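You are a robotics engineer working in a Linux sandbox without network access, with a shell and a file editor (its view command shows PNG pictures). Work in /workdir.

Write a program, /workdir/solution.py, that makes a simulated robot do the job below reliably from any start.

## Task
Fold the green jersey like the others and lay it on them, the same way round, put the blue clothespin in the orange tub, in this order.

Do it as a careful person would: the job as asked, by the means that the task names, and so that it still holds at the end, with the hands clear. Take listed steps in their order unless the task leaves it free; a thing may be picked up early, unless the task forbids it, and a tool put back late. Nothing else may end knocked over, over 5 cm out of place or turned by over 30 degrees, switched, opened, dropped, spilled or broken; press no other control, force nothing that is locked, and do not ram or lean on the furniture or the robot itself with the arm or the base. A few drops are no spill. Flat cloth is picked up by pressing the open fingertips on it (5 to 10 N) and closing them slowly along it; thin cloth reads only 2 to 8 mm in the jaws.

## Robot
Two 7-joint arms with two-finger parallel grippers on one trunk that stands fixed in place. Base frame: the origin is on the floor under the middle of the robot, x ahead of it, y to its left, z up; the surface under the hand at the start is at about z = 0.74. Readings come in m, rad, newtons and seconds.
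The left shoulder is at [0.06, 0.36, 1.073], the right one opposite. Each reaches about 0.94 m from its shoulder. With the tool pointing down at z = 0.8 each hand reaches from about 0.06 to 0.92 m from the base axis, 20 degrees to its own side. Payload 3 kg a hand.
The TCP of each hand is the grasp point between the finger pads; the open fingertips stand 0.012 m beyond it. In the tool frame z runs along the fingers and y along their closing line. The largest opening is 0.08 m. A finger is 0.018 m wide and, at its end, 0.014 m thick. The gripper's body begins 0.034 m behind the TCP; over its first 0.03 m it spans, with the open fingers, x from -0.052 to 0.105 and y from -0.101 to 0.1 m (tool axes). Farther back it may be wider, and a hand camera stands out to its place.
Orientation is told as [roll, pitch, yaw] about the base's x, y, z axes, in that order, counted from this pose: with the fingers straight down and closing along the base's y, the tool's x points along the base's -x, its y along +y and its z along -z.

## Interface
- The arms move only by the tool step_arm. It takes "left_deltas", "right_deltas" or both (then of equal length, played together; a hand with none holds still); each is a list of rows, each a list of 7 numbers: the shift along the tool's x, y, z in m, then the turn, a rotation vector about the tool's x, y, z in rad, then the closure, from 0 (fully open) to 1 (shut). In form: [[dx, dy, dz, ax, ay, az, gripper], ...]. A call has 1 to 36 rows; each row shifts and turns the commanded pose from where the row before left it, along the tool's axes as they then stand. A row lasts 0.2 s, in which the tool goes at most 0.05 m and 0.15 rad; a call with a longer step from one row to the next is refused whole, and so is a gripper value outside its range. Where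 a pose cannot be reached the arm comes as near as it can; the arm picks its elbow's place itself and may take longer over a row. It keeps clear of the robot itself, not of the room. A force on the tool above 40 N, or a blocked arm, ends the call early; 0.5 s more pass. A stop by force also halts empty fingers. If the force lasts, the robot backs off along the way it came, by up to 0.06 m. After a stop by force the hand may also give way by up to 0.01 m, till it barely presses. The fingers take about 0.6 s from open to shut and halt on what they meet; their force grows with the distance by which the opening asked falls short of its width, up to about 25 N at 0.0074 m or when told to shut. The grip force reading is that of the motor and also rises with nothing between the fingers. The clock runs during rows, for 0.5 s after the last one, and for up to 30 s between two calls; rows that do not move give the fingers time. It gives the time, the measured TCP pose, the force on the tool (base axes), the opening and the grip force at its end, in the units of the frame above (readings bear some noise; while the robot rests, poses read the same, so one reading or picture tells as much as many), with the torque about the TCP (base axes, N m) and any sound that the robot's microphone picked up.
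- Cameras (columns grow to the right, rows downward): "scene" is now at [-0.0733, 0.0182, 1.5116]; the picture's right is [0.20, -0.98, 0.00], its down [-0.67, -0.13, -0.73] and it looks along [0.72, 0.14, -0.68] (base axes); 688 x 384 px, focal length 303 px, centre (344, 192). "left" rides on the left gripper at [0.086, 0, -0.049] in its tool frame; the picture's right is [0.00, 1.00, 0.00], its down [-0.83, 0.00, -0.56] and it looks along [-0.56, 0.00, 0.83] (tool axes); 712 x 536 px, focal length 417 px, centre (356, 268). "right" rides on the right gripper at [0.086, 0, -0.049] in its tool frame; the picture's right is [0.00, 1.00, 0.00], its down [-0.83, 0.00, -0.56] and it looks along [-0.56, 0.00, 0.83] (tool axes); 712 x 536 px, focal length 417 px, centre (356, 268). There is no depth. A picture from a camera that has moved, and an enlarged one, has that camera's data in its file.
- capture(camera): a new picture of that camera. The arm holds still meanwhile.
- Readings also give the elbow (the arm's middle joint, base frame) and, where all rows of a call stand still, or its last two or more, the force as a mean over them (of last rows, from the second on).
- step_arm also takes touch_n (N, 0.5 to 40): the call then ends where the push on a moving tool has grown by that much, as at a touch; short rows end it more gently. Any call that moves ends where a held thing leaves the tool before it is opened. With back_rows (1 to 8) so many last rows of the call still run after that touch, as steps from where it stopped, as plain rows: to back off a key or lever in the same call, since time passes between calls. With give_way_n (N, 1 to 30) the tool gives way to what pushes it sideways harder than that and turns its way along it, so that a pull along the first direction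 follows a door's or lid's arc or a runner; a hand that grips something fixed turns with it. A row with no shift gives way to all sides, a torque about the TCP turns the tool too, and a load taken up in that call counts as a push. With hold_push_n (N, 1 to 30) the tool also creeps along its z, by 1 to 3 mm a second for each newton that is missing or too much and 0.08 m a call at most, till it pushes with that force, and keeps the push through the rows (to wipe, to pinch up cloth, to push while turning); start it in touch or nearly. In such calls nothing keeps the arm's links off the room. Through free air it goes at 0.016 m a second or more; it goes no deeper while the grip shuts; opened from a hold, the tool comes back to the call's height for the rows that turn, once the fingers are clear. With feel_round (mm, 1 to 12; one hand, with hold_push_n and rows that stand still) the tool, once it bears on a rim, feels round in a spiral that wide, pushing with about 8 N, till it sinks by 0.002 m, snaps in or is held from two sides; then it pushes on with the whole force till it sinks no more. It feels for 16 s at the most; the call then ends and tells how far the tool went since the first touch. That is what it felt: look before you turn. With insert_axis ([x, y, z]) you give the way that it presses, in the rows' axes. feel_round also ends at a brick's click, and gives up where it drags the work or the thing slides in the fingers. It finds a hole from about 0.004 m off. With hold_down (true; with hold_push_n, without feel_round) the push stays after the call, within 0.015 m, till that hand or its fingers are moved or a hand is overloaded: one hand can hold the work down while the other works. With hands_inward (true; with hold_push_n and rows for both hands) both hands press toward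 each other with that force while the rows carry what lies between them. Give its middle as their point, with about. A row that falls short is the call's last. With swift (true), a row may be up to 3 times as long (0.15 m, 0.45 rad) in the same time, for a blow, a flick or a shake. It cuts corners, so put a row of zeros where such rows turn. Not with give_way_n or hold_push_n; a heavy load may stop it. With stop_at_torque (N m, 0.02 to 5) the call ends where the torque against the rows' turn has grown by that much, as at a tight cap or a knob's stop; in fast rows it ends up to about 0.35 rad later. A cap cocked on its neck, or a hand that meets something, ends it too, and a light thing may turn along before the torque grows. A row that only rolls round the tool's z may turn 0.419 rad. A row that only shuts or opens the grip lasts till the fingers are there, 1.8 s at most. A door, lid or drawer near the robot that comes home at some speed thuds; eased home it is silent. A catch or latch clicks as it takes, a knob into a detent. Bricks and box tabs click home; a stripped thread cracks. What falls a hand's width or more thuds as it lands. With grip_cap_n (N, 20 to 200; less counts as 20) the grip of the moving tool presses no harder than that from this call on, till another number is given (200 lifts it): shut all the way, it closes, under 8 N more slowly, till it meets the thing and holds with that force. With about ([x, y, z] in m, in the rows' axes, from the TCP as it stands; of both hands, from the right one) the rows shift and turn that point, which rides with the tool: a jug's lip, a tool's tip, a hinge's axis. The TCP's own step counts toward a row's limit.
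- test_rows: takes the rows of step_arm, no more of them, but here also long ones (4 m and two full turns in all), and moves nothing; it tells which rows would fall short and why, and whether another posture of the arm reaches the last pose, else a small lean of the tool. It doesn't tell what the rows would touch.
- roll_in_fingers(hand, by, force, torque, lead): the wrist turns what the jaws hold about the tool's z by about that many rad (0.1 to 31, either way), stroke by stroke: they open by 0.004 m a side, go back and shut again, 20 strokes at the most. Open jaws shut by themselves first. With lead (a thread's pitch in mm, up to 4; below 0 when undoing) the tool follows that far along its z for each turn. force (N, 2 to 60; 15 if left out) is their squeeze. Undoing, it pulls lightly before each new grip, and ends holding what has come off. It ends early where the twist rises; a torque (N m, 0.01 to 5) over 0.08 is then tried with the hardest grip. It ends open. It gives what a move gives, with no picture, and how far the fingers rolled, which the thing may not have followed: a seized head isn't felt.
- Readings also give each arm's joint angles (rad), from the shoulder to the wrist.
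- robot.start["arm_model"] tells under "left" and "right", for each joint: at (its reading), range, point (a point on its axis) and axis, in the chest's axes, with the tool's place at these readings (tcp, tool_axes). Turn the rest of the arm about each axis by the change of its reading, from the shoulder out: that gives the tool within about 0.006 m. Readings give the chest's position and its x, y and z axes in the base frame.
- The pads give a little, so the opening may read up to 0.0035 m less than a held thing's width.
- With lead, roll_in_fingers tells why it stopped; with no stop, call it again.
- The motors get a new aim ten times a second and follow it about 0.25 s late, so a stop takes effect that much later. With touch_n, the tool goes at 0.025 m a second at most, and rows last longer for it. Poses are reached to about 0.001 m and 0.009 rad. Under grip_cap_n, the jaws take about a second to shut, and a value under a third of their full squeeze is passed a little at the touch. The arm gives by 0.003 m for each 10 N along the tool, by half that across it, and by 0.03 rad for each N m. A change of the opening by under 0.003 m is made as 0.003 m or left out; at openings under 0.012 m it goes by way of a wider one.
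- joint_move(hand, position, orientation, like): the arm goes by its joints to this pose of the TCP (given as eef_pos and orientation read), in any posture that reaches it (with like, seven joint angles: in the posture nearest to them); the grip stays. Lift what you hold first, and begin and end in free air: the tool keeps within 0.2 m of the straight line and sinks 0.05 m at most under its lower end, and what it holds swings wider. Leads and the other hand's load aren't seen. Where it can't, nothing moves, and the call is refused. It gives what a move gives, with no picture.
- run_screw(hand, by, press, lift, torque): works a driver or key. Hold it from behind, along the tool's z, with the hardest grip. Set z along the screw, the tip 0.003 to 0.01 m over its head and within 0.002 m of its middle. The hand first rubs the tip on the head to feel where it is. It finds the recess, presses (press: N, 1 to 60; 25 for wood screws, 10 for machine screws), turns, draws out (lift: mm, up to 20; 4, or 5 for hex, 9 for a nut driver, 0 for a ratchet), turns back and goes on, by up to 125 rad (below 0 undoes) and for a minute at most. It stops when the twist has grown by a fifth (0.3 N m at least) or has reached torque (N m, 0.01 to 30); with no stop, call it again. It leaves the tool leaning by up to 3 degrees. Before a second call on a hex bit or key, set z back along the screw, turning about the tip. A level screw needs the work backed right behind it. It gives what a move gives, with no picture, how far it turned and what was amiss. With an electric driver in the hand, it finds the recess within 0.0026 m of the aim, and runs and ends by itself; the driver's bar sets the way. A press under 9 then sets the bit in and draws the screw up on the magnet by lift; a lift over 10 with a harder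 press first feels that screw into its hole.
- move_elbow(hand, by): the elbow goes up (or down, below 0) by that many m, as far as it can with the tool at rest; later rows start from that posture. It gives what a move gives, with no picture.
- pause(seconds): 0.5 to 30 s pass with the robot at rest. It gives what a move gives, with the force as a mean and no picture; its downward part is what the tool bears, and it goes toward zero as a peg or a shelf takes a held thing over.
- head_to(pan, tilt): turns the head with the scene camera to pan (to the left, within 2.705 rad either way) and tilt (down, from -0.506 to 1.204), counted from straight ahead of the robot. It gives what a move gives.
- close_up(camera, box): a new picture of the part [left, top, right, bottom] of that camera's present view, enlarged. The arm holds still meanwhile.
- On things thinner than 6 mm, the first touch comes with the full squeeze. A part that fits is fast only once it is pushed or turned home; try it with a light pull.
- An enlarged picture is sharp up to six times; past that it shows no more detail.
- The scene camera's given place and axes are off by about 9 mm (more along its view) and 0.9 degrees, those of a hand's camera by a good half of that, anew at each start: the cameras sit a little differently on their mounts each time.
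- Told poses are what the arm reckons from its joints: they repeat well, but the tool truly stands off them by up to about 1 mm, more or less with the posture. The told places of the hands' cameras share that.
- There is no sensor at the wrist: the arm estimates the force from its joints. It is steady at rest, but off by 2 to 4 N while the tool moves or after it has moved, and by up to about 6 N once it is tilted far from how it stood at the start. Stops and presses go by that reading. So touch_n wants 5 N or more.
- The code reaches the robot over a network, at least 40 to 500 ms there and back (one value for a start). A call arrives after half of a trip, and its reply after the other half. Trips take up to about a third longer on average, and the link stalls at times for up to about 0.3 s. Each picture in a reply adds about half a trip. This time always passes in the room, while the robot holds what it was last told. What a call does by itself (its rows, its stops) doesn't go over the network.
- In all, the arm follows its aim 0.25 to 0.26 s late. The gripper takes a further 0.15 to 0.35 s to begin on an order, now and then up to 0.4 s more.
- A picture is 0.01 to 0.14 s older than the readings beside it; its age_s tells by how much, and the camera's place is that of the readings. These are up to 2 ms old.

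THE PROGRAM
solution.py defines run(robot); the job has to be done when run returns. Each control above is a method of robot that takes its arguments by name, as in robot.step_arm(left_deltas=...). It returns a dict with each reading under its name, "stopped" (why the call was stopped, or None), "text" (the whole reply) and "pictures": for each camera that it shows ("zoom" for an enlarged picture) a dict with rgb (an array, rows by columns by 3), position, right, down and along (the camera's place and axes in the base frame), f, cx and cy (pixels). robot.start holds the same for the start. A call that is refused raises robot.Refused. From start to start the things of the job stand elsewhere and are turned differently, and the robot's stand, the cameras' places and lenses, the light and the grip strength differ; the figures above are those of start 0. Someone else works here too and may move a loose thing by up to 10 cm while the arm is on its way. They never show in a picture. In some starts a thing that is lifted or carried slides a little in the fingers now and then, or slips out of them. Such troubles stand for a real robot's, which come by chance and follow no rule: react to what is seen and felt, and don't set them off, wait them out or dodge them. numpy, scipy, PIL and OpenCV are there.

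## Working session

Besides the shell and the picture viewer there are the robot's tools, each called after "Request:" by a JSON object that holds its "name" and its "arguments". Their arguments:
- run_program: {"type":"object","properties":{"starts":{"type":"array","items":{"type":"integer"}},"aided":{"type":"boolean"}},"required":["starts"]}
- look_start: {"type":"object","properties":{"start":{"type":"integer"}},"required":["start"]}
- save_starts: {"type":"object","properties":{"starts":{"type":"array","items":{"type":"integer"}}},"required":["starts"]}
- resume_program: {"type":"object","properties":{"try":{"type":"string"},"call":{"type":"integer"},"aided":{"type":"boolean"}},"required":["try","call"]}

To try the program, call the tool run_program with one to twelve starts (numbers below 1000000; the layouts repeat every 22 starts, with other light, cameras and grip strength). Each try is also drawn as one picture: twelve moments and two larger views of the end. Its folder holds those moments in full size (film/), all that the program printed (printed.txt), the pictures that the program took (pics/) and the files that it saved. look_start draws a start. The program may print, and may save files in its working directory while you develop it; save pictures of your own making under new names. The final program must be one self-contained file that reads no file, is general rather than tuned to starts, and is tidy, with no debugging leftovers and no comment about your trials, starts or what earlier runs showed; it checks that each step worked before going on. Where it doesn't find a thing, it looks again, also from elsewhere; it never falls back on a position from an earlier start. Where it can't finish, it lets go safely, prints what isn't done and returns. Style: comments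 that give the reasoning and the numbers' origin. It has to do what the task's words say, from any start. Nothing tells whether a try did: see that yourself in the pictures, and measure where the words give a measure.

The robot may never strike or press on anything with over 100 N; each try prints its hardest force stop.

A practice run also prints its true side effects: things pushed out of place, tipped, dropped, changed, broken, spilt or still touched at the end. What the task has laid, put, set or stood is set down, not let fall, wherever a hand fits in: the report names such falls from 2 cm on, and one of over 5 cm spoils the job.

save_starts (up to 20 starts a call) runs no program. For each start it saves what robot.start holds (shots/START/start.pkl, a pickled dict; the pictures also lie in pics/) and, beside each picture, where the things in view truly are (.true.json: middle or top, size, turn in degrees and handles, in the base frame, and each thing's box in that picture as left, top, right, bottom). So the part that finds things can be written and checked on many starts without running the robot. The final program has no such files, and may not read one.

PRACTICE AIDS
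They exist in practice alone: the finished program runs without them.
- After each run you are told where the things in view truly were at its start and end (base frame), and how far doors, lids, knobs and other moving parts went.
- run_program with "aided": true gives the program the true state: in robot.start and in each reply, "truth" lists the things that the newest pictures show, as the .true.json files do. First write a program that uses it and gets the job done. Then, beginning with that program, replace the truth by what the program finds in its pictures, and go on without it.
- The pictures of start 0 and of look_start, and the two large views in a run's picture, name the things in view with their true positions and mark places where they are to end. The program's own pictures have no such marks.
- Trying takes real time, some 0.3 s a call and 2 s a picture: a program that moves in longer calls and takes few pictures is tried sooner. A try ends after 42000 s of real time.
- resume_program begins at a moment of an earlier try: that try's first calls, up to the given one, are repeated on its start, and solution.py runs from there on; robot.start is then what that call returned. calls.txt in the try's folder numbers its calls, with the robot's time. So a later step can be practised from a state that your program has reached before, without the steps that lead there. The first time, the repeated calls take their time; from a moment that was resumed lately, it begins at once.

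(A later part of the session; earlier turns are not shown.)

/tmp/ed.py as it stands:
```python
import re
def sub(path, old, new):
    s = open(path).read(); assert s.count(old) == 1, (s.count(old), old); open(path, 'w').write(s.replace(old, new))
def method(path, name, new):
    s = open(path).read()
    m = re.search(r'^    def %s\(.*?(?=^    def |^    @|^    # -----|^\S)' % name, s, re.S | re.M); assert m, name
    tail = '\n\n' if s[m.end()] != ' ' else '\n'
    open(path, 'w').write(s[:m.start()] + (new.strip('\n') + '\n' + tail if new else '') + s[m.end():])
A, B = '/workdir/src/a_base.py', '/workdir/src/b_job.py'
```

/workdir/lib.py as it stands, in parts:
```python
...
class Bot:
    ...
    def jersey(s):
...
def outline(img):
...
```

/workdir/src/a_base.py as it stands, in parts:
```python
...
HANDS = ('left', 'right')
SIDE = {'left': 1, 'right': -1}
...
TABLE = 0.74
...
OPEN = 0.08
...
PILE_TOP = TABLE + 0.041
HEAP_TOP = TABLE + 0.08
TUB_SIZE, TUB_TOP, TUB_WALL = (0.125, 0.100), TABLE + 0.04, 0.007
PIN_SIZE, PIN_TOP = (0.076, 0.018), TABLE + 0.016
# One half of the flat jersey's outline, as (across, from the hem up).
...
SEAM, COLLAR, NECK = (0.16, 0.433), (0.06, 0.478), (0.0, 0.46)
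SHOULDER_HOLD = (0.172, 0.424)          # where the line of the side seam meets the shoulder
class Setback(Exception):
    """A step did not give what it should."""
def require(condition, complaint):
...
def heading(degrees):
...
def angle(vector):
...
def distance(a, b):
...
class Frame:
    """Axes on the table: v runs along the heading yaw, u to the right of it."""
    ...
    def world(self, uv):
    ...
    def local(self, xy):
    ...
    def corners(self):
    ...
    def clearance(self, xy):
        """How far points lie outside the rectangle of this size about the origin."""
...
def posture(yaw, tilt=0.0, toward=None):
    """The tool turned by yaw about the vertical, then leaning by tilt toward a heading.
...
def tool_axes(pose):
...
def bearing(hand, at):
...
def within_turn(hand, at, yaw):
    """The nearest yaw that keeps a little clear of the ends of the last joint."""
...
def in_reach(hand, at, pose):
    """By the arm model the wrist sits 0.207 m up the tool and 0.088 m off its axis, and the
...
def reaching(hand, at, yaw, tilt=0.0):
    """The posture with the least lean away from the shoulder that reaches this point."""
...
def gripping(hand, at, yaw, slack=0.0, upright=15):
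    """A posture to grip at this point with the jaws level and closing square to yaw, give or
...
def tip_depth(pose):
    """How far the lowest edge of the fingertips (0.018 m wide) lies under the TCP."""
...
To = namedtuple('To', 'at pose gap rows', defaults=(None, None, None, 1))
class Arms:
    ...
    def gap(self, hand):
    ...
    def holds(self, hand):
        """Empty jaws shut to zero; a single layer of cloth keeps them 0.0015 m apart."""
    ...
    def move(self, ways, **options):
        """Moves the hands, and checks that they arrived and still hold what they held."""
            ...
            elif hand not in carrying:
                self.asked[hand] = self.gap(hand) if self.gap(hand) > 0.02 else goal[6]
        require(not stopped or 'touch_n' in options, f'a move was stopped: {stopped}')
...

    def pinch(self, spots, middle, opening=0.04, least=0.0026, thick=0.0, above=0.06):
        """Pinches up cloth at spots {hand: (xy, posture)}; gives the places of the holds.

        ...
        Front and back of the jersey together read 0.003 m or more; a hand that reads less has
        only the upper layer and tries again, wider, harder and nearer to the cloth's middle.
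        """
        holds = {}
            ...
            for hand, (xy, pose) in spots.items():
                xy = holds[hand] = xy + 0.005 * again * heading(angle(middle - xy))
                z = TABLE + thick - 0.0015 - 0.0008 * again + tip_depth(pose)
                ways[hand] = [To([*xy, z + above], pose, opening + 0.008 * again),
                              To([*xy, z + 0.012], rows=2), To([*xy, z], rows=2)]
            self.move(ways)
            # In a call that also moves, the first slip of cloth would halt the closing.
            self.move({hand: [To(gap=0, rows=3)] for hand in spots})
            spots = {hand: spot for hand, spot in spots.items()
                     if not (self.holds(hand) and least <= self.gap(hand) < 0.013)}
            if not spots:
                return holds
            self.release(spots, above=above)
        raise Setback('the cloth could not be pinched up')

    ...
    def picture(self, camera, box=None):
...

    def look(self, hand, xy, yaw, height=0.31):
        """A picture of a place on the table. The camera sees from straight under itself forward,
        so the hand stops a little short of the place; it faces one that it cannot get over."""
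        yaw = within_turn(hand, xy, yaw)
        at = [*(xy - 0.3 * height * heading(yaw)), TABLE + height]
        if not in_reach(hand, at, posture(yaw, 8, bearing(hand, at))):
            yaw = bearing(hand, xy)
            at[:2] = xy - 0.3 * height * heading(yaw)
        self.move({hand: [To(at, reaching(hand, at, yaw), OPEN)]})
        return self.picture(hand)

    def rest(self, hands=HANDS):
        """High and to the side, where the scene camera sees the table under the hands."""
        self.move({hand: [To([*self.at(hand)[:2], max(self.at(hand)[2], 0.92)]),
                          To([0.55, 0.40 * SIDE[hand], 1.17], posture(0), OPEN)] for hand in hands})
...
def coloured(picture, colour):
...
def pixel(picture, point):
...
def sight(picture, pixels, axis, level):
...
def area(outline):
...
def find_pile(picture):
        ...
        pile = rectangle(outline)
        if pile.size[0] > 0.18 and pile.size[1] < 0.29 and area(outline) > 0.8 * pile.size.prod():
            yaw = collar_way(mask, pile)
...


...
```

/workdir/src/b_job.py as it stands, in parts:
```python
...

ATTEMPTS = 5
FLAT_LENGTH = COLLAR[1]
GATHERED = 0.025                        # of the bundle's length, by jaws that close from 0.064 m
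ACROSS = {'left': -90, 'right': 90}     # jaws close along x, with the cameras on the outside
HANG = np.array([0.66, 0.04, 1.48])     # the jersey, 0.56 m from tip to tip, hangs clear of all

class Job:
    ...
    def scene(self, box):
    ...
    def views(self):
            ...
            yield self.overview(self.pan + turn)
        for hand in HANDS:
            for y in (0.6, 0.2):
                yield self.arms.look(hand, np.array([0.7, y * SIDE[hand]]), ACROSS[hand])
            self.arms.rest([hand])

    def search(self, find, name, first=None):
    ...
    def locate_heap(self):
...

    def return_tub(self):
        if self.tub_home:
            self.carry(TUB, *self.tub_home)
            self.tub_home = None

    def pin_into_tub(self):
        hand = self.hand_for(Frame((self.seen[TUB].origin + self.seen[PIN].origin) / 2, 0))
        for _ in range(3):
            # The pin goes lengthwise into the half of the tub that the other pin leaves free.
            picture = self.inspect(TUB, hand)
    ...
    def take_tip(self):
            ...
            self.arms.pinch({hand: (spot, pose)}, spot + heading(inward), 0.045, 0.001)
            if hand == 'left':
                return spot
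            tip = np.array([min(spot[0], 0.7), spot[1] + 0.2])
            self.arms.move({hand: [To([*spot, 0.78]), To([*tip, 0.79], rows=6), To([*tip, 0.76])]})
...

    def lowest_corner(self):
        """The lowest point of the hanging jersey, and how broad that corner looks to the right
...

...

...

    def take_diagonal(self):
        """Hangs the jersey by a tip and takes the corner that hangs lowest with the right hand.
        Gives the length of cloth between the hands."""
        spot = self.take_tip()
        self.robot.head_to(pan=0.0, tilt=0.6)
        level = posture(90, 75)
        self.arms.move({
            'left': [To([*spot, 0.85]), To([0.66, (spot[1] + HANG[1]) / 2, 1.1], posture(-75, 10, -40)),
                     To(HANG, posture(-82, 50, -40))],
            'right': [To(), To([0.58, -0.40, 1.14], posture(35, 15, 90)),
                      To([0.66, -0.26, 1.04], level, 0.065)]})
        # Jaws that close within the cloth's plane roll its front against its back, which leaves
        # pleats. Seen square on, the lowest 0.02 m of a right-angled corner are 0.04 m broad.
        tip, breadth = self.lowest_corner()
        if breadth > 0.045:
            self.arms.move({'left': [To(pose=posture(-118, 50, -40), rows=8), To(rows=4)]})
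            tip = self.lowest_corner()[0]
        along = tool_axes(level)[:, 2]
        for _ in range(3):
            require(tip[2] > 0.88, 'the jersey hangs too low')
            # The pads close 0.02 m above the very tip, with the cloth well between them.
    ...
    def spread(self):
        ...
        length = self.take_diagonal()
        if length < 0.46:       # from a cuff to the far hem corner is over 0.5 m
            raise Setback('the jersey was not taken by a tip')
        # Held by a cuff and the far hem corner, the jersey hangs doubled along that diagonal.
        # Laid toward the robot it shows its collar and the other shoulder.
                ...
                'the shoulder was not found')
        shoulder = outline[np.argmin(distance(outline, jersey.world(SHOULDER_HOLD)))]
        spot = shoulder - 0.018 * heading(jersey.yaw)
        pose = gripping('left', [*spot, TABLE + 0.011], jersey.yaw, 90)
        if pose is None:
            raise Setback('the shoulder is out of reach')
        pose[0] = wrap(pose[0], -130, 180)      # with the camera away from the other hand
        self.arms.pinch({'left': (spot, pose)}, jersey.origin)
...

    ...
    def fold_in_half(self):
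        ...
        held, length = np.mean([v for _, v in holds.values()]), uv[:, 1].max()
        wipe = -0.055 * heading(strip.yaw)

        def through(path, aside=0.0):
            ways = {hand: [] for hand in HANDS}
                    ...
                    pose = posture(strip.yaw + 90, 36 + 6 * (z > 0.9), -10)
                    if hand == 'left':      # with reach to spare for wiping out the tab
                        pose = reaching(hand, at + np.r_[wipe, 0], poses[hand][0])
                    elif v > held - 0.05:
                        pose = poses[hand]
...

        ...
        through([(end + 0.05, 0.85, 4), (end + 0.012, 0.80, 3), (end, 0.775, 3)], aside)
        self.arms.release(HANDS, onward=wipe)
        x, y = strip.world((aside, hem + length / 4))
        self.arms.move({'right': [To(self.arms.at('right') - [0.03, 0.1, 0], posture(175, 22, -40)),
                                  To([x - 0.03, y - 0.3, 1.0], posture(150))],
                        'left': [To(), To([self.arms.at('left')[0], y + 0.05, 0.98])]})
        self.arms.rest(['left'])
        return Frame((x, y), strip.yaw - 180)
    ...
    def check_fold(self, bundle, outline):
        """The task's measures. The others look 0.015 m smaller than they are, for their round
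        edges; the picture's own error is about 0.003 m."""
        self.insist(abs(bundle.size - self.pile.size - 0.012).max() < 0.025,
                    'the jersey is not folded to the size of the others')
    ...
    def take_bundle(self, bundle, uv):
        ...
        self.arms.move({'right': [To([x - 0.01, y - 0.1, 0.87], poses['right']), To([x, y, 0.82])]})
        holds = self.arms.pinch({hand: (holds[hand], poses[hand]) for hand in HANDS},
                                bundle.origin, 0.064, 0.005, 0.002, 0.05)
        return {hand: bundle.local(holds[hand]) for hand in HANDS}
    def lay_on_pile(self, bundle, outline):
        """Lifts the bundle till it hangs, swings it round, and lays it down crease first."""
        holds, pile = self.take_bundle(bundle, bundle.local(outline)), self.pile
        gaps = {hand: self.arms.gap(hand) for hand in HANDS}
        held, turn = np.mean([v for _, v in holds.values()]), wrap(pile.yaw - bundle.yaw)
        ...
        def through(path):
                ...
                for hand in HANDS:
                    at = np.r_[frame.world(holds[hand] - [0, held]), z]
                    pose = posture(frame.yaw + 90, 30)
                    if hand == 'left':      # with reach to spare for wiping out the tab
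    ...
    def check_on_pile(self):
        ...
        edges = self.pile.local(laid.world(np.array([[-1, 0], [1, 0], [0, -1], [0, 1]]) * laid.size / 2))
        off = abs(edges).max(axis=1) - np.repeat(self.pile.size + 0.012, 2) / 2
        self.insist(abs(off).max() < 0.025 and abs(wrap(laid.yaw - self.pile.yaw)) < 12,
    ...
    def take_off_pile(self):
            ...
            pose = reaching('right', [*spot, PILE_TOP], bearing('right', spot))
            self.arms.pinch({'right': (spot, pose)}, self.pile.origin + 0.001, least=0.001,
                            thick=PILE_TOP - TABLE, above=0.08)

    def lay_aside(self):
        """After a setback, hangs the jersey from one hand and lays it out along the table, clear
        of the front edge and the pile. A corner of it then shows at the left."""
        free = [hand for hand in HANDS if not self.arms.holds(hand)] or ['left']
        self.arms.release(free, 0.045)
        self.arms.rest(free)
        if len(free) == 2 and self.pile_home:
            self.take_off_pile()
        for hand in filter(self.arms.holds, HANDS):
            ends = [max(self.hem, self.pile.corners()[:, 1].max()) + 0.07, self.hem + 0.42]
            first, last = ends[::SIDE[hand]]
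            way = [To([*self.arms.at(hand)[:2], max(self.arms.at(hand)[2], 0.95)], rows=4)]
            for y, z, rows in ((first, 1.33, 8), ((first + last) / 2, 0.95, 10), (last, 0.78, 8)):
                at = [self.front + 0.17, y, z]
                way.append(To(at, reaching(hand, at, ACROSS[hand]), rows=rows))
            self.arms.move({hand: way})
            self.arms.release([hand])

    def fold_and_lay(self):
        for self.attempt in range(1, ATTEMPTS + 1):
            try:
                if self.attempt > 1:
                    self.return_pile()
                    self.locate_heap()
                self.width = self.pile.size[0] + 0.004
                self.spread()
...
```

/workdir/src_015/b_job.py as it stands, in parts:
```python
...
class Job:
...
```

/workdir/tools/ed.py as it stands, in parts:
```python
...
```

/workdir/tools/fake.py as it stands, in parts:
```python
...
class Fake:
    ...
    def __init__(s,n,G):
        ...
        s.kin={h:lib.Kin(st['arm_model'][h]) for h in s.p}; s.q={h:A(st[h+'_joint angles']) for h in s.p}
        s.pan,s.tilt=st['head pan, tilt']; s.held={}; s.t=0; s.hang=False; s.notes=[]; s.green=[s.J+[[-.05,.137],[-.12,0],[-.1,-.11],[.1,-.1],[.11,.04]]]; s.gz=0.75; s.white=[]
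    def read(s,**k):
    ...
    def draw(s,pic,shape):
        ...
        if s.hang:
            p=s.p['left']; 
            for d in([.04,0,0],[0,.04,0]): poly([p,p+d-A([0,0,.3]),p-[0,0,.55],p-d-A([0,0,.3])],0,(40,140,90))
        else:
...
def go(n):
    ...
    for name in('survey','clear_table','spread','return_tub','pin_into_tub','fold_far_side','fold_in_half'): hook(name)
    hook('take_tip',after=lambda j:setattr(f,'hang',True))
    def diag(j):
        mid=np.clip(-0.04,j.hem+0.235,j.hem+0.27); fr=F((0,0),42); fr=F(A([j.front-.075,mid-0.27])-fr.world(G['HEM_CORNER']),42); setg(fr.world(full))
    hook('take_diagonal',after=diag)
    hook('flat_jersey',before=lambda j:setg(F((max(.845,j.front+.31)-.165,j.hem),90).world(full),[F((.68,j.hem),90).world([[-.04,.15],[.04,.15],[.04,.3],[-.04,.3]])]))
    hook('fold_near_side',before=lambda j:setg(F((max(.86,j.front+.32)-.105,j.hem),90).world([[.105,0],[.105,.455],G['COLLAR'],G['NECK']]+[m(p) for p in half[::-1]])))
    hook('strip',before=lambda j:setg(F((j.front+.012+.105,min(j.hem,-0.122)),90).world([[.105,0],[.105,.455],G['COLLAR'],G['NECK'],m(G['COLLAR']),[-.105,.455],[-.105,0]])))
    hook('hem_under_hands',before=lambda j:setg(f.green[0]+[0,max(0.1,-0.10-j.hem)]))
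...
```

View /workdir/view/a.png

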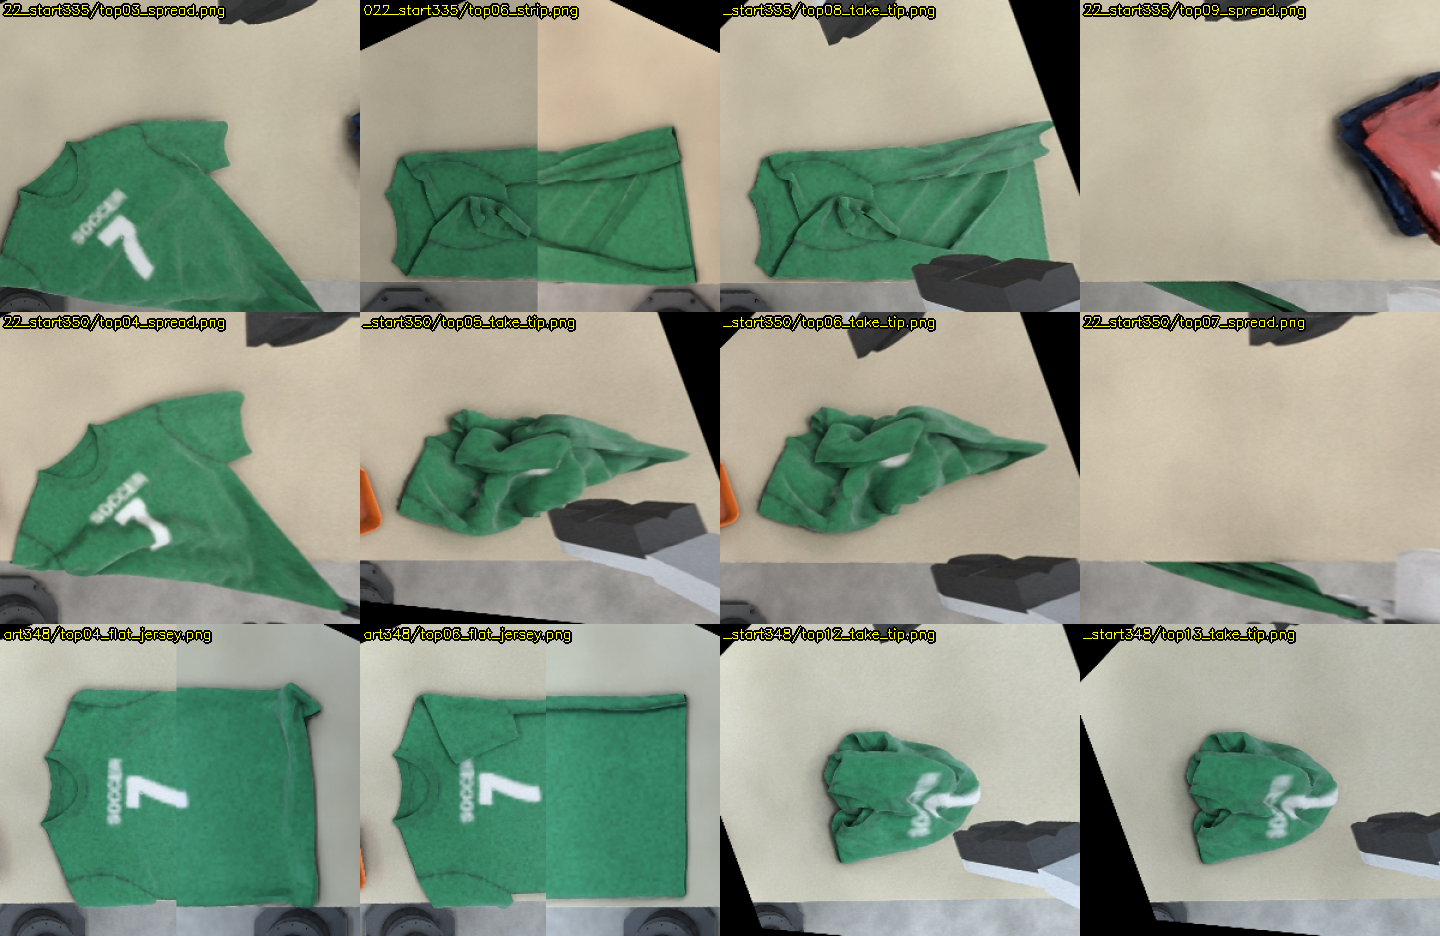

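```bash
cd /workdir && cp -r src src_022 && cat > /tmp/e1.py <<'EOF'
exec(open('/workdir/tools/ed.py').read())
# ---- arms
sub(A, "self.asked[hand] = self.gap(hand) if self.gap(hand) > 0.02 else goal[6]",
       "self.asked[hand] = self.gap(hand) if self.gap(hand) > THICKEST else goal[6]")
sub(A, "HEAP_TOP = TABLE + 0.08\n", "HEAP_TOP = TABLE + 0.08\nTHICKEST = 0.013                        # jaws that are wider apart have not shut on cloth\n")
sub(A, """            # In a call that also moves, the first slip of cloth would halt the closing.
            self.move({hand: [To(gap=0, rows=3)] for hand in spots})
            spots = {hand: spot for hand, spot in spots.items()
                     if not (self.holds(hand) and least <= self.gap(hand) < 0.013)}
""", """            for rows in (3, 1, 1):      # a fold that springs out of the jaws halts the closing
                wide = [hand for hand in spots if self.gap(hand) > THICKEST]
                if wide:
                    self.move({hand: [To(gap=0, rows=rows)] for hand in wide})
            spots = {hand: spot for hand, spot in spots.items()
                     if not (self.holds(hand) and least <= self.gap(hand) < THICKEST)}
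""")
sub(A, "def pinch(self, spots, middle, opening=0.04, least=0.0026, thick=0.0, above=0.06):",
       "def pinch(self, spots, middle=None, opening=0.04, least=0.0026, thick=0.0, above=0.06):")
sub(A, """only the upper layer and tries again, wider, harder and nearer to the cloth's middle.
""", """only the upper layer and tries again: harder and, if the cloth's middle is given, wider
        and nearer to it.
""")
sub(A, """                xy = holds[hand] = xy + 0.005 * again * heading(angle(middle - xy))
                z = TABLE + thick - 0.0015 - 0.0008 * again + tip_depth(pose)
                ways[hand] = [To([*xy, z + above], pose, opening + 0.008 * again),
""", """                wider = 0.0
                if middle is not None:
                    xy, wider = xy + 0.005 * again * heading(angle(middle - xy)), 0.008 * again
                holds[hand] = xy
                z = TABLE + thick - 0.0015 - 0.0008 * again + tip_depth(pose)
                ways[hand] = [To([*xy, z + above], pose, opening + wider),
""")
sub(A, "self.release(spots, above=above)", "self.release(spots, max(0.03, opening - 0.015), above=above)")
method(A, 'release', '''
    def release(self, hands, opening=0.03, onward=(0, 0), above=0.06, pose=None):
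        """Opens and lifts the hands. Going onward first, the rear finger wipes flat the tab of
        cloth that stood between the jaws."""
        self.move({hand: [To(gap=opening)]
                   + [To(self.at(hand) + [*onward, 0.002], pose, rows=2)] * any(onward)
                   + [To(self.at(hand) + [*onward, above], rows=2)] for hand in hands})

    def part(self):
        """Hands that are close together cannot rise side by side. The left arm lies over the
        right one, so it leaves first."""
        left = self.at('left')
        if distance(left, self.at('right')) < 0.28:
            self.move({'left': [To(left + [0, 0, 0.08]), To(left + [-0.03, 0.18, 0.16])]})
''')
method(A, 'look', '''
    def look(self, hand, xy, yaw, height=0.31):
        """A picture of a place on the table. The camera sees from straight under itself forward,
        so the hand stops a little short of the place; it faces one that it cannot get over."""
        yaw = within_turn(hand, xy, yaw)
        at = np.r_[xy - 0.3 * height * heading(yaw), TABLE + height]
        if not in_reach(hand, at, posture(yaw, 8, bearing(hand, at))):
            yaw = bearing(hand, xy)
            at[:2] = xy - 0.3 * height * heading(yaw)
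            while not in_reach(hand, at, posture(yaw)):
                at[:2] -= 0.01 * heading(yaw)
        self.move({hand: [To(at, reaching(hand, at, yaw), OPEN)]})
        return self.picture(hand)
''')
sub(A, "if pile.size[0] > 0.18 and pile.size[1] < 0.29 and area(outline) > 0.8 * pile.size.prod():",
       "if (pile.size[0] > 0.18 and 0.21 < pile.size[1] < 0.29\n                and area(outline) > 0.8 * pile.size.prod()):")

# ---- job
sub(B, "ATTEMPTS = 5\n", "ATTEMPTS = 8\n")
sub(B, "FLAT_LENGTH = COLLAR[1]\n", "FLAT_LENGTH = COLLAR[1]\nFOLD_WIDTH = 0.206                      # between the creases; it bulges to the others' 0.215 m\nDIAGONAL = 0.46                         # only a cuff and the far hem corner are farther apart\n")
sub(B, "self.width = self.pile.size[0] + 0.004", "self.width = FOLD_WIDTH")
method(B, 'return_tub', '''
    def return_tub(self):
        if self.tub_home:
            if self.heap:
                self.locate_heap()
                require(self.heap.clearance(self.tub_home[1]) > 0.07, 'the jersey lies there')
            self.carry(TUB, *self.tub_home)
            self.tub_home = None
''')
sub(B, """        for hand in HANDS:
            with suppress(Setback, self.robot.Refused):
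                self.arms.release([hand], 0.045)
""", """        for hand in HANDS:
            with suppress(Setback, self.robot.Refused):
                self.arms.release([hand], 0.045)
                self.arms.part()
""")
sub(B, """            if hand == 'left':
                return spot
            tip = np.array""", """            if hand == 'left':
                return
            tip = np.array""")
method(B, 'lowest_corner', '''
    def lowest_corner(self, upper, lower):
        """The lowest point of the hanging jersey, and how broad that corner looks to the lower
        hand. This hand's camera tells its height and its x; the scene camera tells its y."""
        hold = self.arms.at(upper)

        def lowest(picture, axis, level):
            mask = cv2.morphologyEx(np.uint8(coloured(picture, 'green')), cv2.MORPH_OPEN,
                                    np.ones((3, 3)))
            points = sight(picture, np.argwhere(mask)[:, ::-1], axis, level)
            points = points[distance(points[:, :2], hold[:2]) < 0.15]
            require(len(points) > 300, 'the jersey does not hang from the hand')
            z = np.sort(points[:, 2])[10]
            tip = points[points[:, 2] < z + 0.02, :2]
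            return np.r_[tip.mean(axis=0), z], np.ptp(tip[:, 0])

        side = self.arms.picture(lower)
        x, _, z = lowest(side, 1, hold[1])[0]
        column, row = np.int32(pixel(self.arms.picture('scene'), [*hold[:2], z + 0.06])).tolist()
        behind = self.scene([column - 70, max(row - 40, 0), column + 70, row + 70])
        return lowest(side, 1, lowest(behind, 0, x)[0][1])

    def catch_corner(self, upper, lower):
        """The upper hand holds the jersey up, and the lower one takes the corner that hangs
        lowest. Gives the length of cloth between them. Right mirrors left."""
        side, (x, y, z) = SIDE[upper], self.arms.at(upper)
        top, level = HANG * [1, side, 1], posture(90 * side, 75)
        self.arms.move({
            upper: [To([x, y, max(z, 0.85)]),
                    To([0.66, (y + top[1]) / 2, max(z, 1.1)], posture(-75 * side, 10, -40 * side)),
                    To(top, posture(-82 * side, 50, -40 * side))],
            lower: [To(), To([0.58, -0.40 * side, 1.14], posture(35 * side, 15, 90 * side)),
                    To([0.66, -0.26 * side, 1.04], level, 0.065)]})
        tip, breadth = self.lowest_corner(upper, lower)
        along, yaw = tool_axes(level)[:, 2], -82
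        for again in range(3):
            # Jaws that close within the cloth's plane catch one layer or roll the front against
            # the back, which leaves pleats. Seen square on, a corner is 0.04 m broad or more.
            if again or breadth > 0.045:
                yaw -= 36
                self.arms.move({upper: [To(pose=posture(yaw * side, 50, -40 * side), rows=8),
                                        To(rows=4)]})
                tip = self.lowest_corner(upper, lower)[0]
            require(tip[2] > 0.88, 'the jersey hangs too low')
            # The pads close 0.02 m above the very tip, with the cloth well between them.
            self.arms.move({lower: [To(tip + [0, 0, 0.02] - 0.092 * along, rows=3)]})
            at = self.lowest_corner(upper, lower)[0] + [0, 0, 0.02] + 0.008 * along
            require(at[2] > 0.9, 'the jersey hangs too low')
            self.arms.move({lower: [To(at, rows=3), To(gap=0)]})
            both_layers = self.arms.gap(lower) > 0.0021
            if self.arms.holds(lower) and (both_layers or lower == 'left' or again == 2):
                return distance(self.arms.at(upper), self.arms.at(lower))
            self.arms.move({lower: [To(gap=0.065), To(at - 0.14 * along, rows=3)]})
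        raise Setback('the hanging corner could not be caught')
''')
method(B, 'take_diagonal', '''
    def take_diagonal(self):
        """Gets a cuff and the far hem corner into the hands; gives the length between them.

        They are each other's lowest corner. After a setback the first tip may be any point of
        the jersey, so the hands then take turns till it has twice hung at its full length.
        """
        self.take_tip()
        self.robot.head_to(pan=0.0, tilt=0.6)
        trusted = self.attempt == 1
        for upper, lower in 3 * [HANDS, HANDS[::-1]]:
            length = self.catch_corner(upper, lower)
            if trusted and length > DIAGONAL:
                return length
            trusted = length > DIAGONAL
            ys = {hand: SIDE[hand] * max(length / 2 - 0.03, 0.1) for hand in HANDS}
            self.arms.move(self.sweep(ys, ACROSS, [(0.64, 1.33, 8)]))
            self.arms.release([upper], 0.045, above=0.03)
        raise Setback('the jersey did not come undone')
''')
sub(B, """        if length < 0.46:       # from a cuff to the far hem corner is over 0.5 m
            raise Setback('the jersey was not taken by a tip')
""", "")
sub(B, """        shoulder = outline[np.argmin(distance(outline, jersey.world(SHOULDER_HOLD)))]
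        spot = shoulder - 0.018 * heading(jersey.yaw)
        pose = gripping('left', [*spot, TABLE + 0.011], jersey.yaw, 90)
        if pose is None:
            raise Setback('the shoulder is out of reach')
""", """        for aim in jersey.world(np.linspace(SHOULDER_HOLD, COLLAR, 9)[:-2]):   # as far out as it can
            spot = outline[np.argmin(distance(outline, aim))] - 0.018 * heading(jersey.yaw)
            pose = gripping('left', [*spot, TABLE + 0.011], jersey.yaw, 90)
            if pose is not None:
                break
        require(pose is not None, 'the shoulder is out of reach')
""")
sub(B, """        wipe = -0.055 * heading(strip.yaw)

""", "\n")
sub(B, """                    if hand == 'left':      # with reach to spare for wiping out the tab
                        pose = reaching(hand, at + np.r_[wipe, 0], poses[hand][0])
""", """                    if hand == 'left':
                        pose = reaching(hand, at, poses[hand][0])
""")
sub(B, """        self.arms.release(HANDS, onward=wipe)
        x, y = strip.world((aside, hem + length / 4))
        self.arms.move({'right': [To(self.arms.at('right') - [0.03, 0.1, 0], posture(175, 22, -40)),
                                  To([x - 0.03, y - 0.3, 1.0], posture(150))],
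                        'left': [To(), To([self.arms.at('left')[0], y + 0.05, 0.98])]})
""", """        # The right hand leaves first, for the left one has to lean over its place as it wipes.
        wipe = -0.055 * heading(strip.yaw)
        self.arms.release(['right'], onward=wipe, above=0.03)
        self.arms.move({'right': [To(self.arms.at('right') + [-0.03, -0.1, 0.02],
                                     posture(175, 22, -40))]})
        self.arms.release(['left'], onward=wipe, pose=reaching(
            'left', self.arms.at('left') + [*wipe, 0], poses['left'][0]))
        x, y = strip.world((aside, hem + length / 4))
        self.arms.move({'right': [To([x - 0.03, y - 0.3, 1.0], posture(150))],
                        'left': [To([self.arms.at('left')[0], y + 0.05, 0.98])]})
""")
sub(B, """        \"\"\"The task's measures. The others look 0.015 m smaller than they are, for their round
        edges; the picture's own error is about 0.003 m.\"\"\"
        self.insist(abs(bundle.size - self.pile.size - 0.012).max() < 0.025,""",
"""        \"\"\"The task's measures; the picture's own error is about 0.003 m.\"\"\"
        self.insist(abs(bundle.size - self.pile.size - LOOKS_LARGER).max() < 0.025,""")
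sub(B, "ACROSS = {", "# At the same size the green jersey looks this much wider and longer than the red one, whose\n# round edges and shaded sides do not count.\nLOOKS_LARGER = np.array([0.018, 0.012])\nACROSS = {")
sub(B, "np.repeat(self.pile.size + 0.012, 2) / 2", "np.repeat(self.pile.size + LOOKS_LARGER, 2) / 2")
sub(B, """        holds = self.arms.pinch({hand: (holds[hand], poses[hand]) for hand in HANDS},
                                bundle.origin, 0.064, 0.005, 0.002, 0.05)""",
"""        self.arms.pinch({hand: (holds[hand], poses[hand]) for hand in HANDS},
                        opening=0.064, least=0.005, thick=0.002, above=0.035)""")
sub(B, """        holds, pile = self.take_bundle(bundle, bundle.local(outline)), self.pile
""", """        holds = self.take_bundle(bundle, bundle.local(outline))
        # The cloth hangs a little off the leaning jaws' middles, so the aim is set against that.
        pile = Frame(self.pile.world((-0.007, 0.003)), self.pile.yaw, self.pile.size)
""")
sub(B, """                    at = np.r_[frame.world(holds[hand] - [0, held]), z]
                    pose = posture(frame.yaw + 90, 30)""", """                    taut = 0.004 * SIDE[hand] * part    # or the collar would sag into pleats
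                    at = np.r_[frame.world(holds[hand] - [taut, held]), z]
                    pose = posture(frame.yaw + 90, 30)""")
sub(B, """            self.arms.pinch({'right': (spot, pose)}, self.pile.origin + 0.001, least=0.001,
                            thick=PILE_TOP - TABLE, above=0.08)""",
"""            self.arms.pinch({'right': (spot, pose)}, least=0.001, thick=PILE_TOP - TABLE, above=0.08)""")
method(B, 'lay_aside', '''
    def lay_aside(self):
        """After a setback, hangs the jersey from one hand and lays it out toward the left, clear
        of the front edge and the pile. The left hand then takes the tip that this hand held,
        which also mends a start with cuff and hem corner in the wrong hands."""
        holder = next(filter(self.arms.holds, HANDS[::-1]), None)
        for hand in HANDS:
            if hand != holder:
                self.arms.release([hand], 0.045)
            self.arms.part()
        self.arms.rest([hand for hand in HANDS if hand != holder])
        if not holder and self.pile_home:
            self.take_off_pile()
        for hand in filter(self.arms.holds, HANDS):
            first, last = max(self.hem, self.pile.corners()[:, 1].max()) + 0.07, self.hem + 0.42
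            x, y, z = self.arms.at(hand)
            way = [To([x, y, max(z, 0.95)], rows=4)]
            for y, z, rows in ((first, 1.33, 8), ((first + last) / 2, 0.95, 10), (last, 0.78, 8)):
                at = [self.front + 0.17, y, z]
                way.append(To(at, reaching(hand, at, ACROSS[hand]), rows=rows))
            self.arms.move({hand: way})
            self.arms.release([hand])
''')
EOF
python3 /tmp/e1.py && ./make.sh && grep -n "above=0.05\|0.82\])" src/b_job.py
```

```text
1465 /workdir/solution.py
761:        self.arms.move({'right': [To([x - 0.01, y - 0.1, 0.87], poses['right']), To([x, y, 0.82])]})
```

```bash
cd /workdir && python3 - <<'EOF'
s=open('tools/fake.py').read()
s=s.replace("p=s.p['left']; \n","p=max(s.p.values(),key=lambda p:p[2]); L=float(os.environ.get('LEN',.55)) if s.hangs<3 else .55\n").replace("poly([p,p+d-A([0,0,.3]),p-[0,0,.55],p-d-A([0,0,.3])]","poly([p,p+d-A([0,0,L/2]),p-[0,0,L],p-d-A([0,0,L/2])]")
s=s.replace("s.hang=False; s.notes=[]","s.hang=False; s.hangs=0; s.notes=[]")
s=s.replace("    hook('take_tip',after=lambda j:setattr(f,'hang',True))\n","""    hook('take_tip',after=lambda j:setattr(f,'hang',True))
    hook('catch_corner',before=lambda j:setattr(f,'hangs',f.hangs+1))
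    def fail(j):
        if j.attempt==1: raise G['Setback']('forced')
    if os.environ.get('FAIL'): hook(os.environ['FAIL'],after=fail)
    hook('lay_aside',after=lambda j:setg(A([[j.front+.17,j.hem+.44],[j.front+.25,j.hem+.1],[j.front+.1,j.hem+.1]])))
""")
open('tools/fake.py','w').write(s)
EOF
time python3 tools/fake.py | grep -v parked | cut -c1-230
```

```text
== 0 t 304 hem -0.098 front 0.509 ends [-0.59  0.69] pile [ 0.787 -0.263] 21 tub off 0.005 pin [-0.011 -0.002]
     lay_on_pile/through {'near': np.float64(0.16)}
== 1 t 304 hem -0.121 front 0.509 ends [-0.59  0.69] pile [ 0.695 -0.253] -2 tub off 0.005 pin [-0.011 -0.002]
     lay_on_pile/through {'near': np.float64(0.158)}
== 2 t 290 hem -0.240 front 0.509 ends [-0.79  0.49] pile [ 0.771 -0.416] -21 tub off 0.000 pin [-0.011 -0.002]
     lay_on_pile/through {'near': np.float64(0.158)}
== 3 t 318 hem -0.240 front 0.508 ends [-0.79  0.49] pile [ 0.754 -0.471] 17 tub off 0.005 pin [-0.011 -0.002]
     lay_on_pile/through {'near': np.float64(0.16)}
== 4 t 304 hem -0.226 front 0.509 ends [-0.69  0.59] pile [ 0.76  -0.367] 6 tub off 0.000 pin [-0.011 -0.002]
     lay_on_pile/through {'near': np.float64(0.158)}
== 5 t 297 hem -0.240 front 0.509 ends [-0.79  0.48] pile [ 0.717 -0.481] 30 tub off 0.000 pin [-0.011 -0.002]
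     lay_on_pile/through {'near': np.float64(0.158)}
== 6 t 300 hem -0.275 front 0.509 ends [-0.89  0.39] pile [ 0.724 -0.518] -10 tub off 0.000 pin [-0.011 -0.002]
     lay_on_pile/through {'near': np.float64(0.158)}
== 7 t 300 hem -0.240 front 0.509 ends [-0.79  0.49] pile [ 0.692 -0.509] 13 tub off 0.000 pin [-0.011  0.002]
     lay_on_pile/through {'near': np.float64(0.158)}
== 8 t 296 hem -0.276 front 0.509 ends [-0.89  0.38] pile [ 0.75 -0.65] 19 tub off 0.000 pin [-0.011 -0.002]
     lay_on_pile/through {'near': np.float64(0.158)}
== 9 t 301 hem -0.240 front 0.510 ends [-0.79  0.49] pile [ 0.766 -0.419] 16 tub off 0.000 pin [-0.011  0.002]
     lay_on_pile/through {'near': np.float64(0.158)}
== 10 t 309 hem -0.274 front 0.509 ends [-0.89  0.39] pile [ 0.785 -0.642] 28 tub off 0.005 pin [-0.011 -0.002]
     lay_on_pile/through {'near': np.float64(0.158)}
== 11 t 295 hem -0.203 front 0.509 ends [-0.68  0.59] pile [ 0.837 -0.358] -16 tub off 0.001 pin [-0.011 -0.002]
     lay_on_pile/through {'near': np.float64(0.158)}
== 12 t 298 hem -0.276 front 0.509 ends [-0.89  0.38] pile [ 0.797 -0.629] -2 tub off 0.000 pin [-0.011 -0.002]
     lay_on_pile/through {'near': np.float64(0.158)}
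== 13 t 353 hem -0.340 front 0.509 ends [-1.09  0.18] pile [ 0.839 -0.74 ] -30 tub off 0.005 pin [-0.011  0.002]
     lay_on_pile/through {'near': np.float64(0.158)}
== 14 t 298 hem -0.240 front 0.558 ends [-0.84  0.43] pile [ 0.786 -0.603] -8 tub off 0.000 pin [-0.011  0.002]
     lay_on_pile/through {'near': np.float64(0.16)}
== 15 t 298 hem -0.275 front 0.510 ends [-0.89  0.38] pile [ 0.748 -0.639] 24 tub off 0.000 pin [-0.011 -0.002]
     lay_on_pile/through {'near': np.float64(0.158)}
== 16 t 303 hem -0.240 front 0.510 ends [-0.79  0.49] pile [ 0.736 -0.538] -0 tub off 0.000 pin [-0.011  0.002]
     lay_on_pile/through {'near': np.float64(0.16)}
== 17 t 293 hem -0.168 front 0.509 ends [-0.69  0.58] pile [ 0.727 -0.336] -30 tub off 0.000 pin [-0.011  0.002]
     lay_on_pile/through {'near': np.float64(0.158)}
== 18 t 298 hem -0.276 front 0.509 ends [-0.89  0.38] pile [ 0.688 -0.548] 18 tub off 0.000 pin [-0.011 -0.002]
     lay_on_pile/through {'near': np.float64(0.16)}
== 19 t 299 hem -0.229 front 0.509 ends [-0.69  0.59] pile [ 0.759 -0.394] 21 tub off 0.000 pin [-0.011  0.002]
     lay_on_pile/through {'near': np.float64(0.158)}
== 20 t 322 hem -0.327 front 0.558 ends [-0.94  0.33] pile [ 0.79  -0.692] -14 tub off 0.000 pin [-0.011 -0.002]
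     lay_on_pile/through {'near': np.float64(0.158)}
== 21 t 306 hem -0.240 front 0.510 ends [-0.79  0.49] pile [ 0.765 -0.49 ] 3 tub off 0.005 pin [-0.011 -0.002]
     lay_on_pile/through {'near': np.float64(0.158)}
real	1m9.786s
user	2m13.430s
sys	0m1.808s
```

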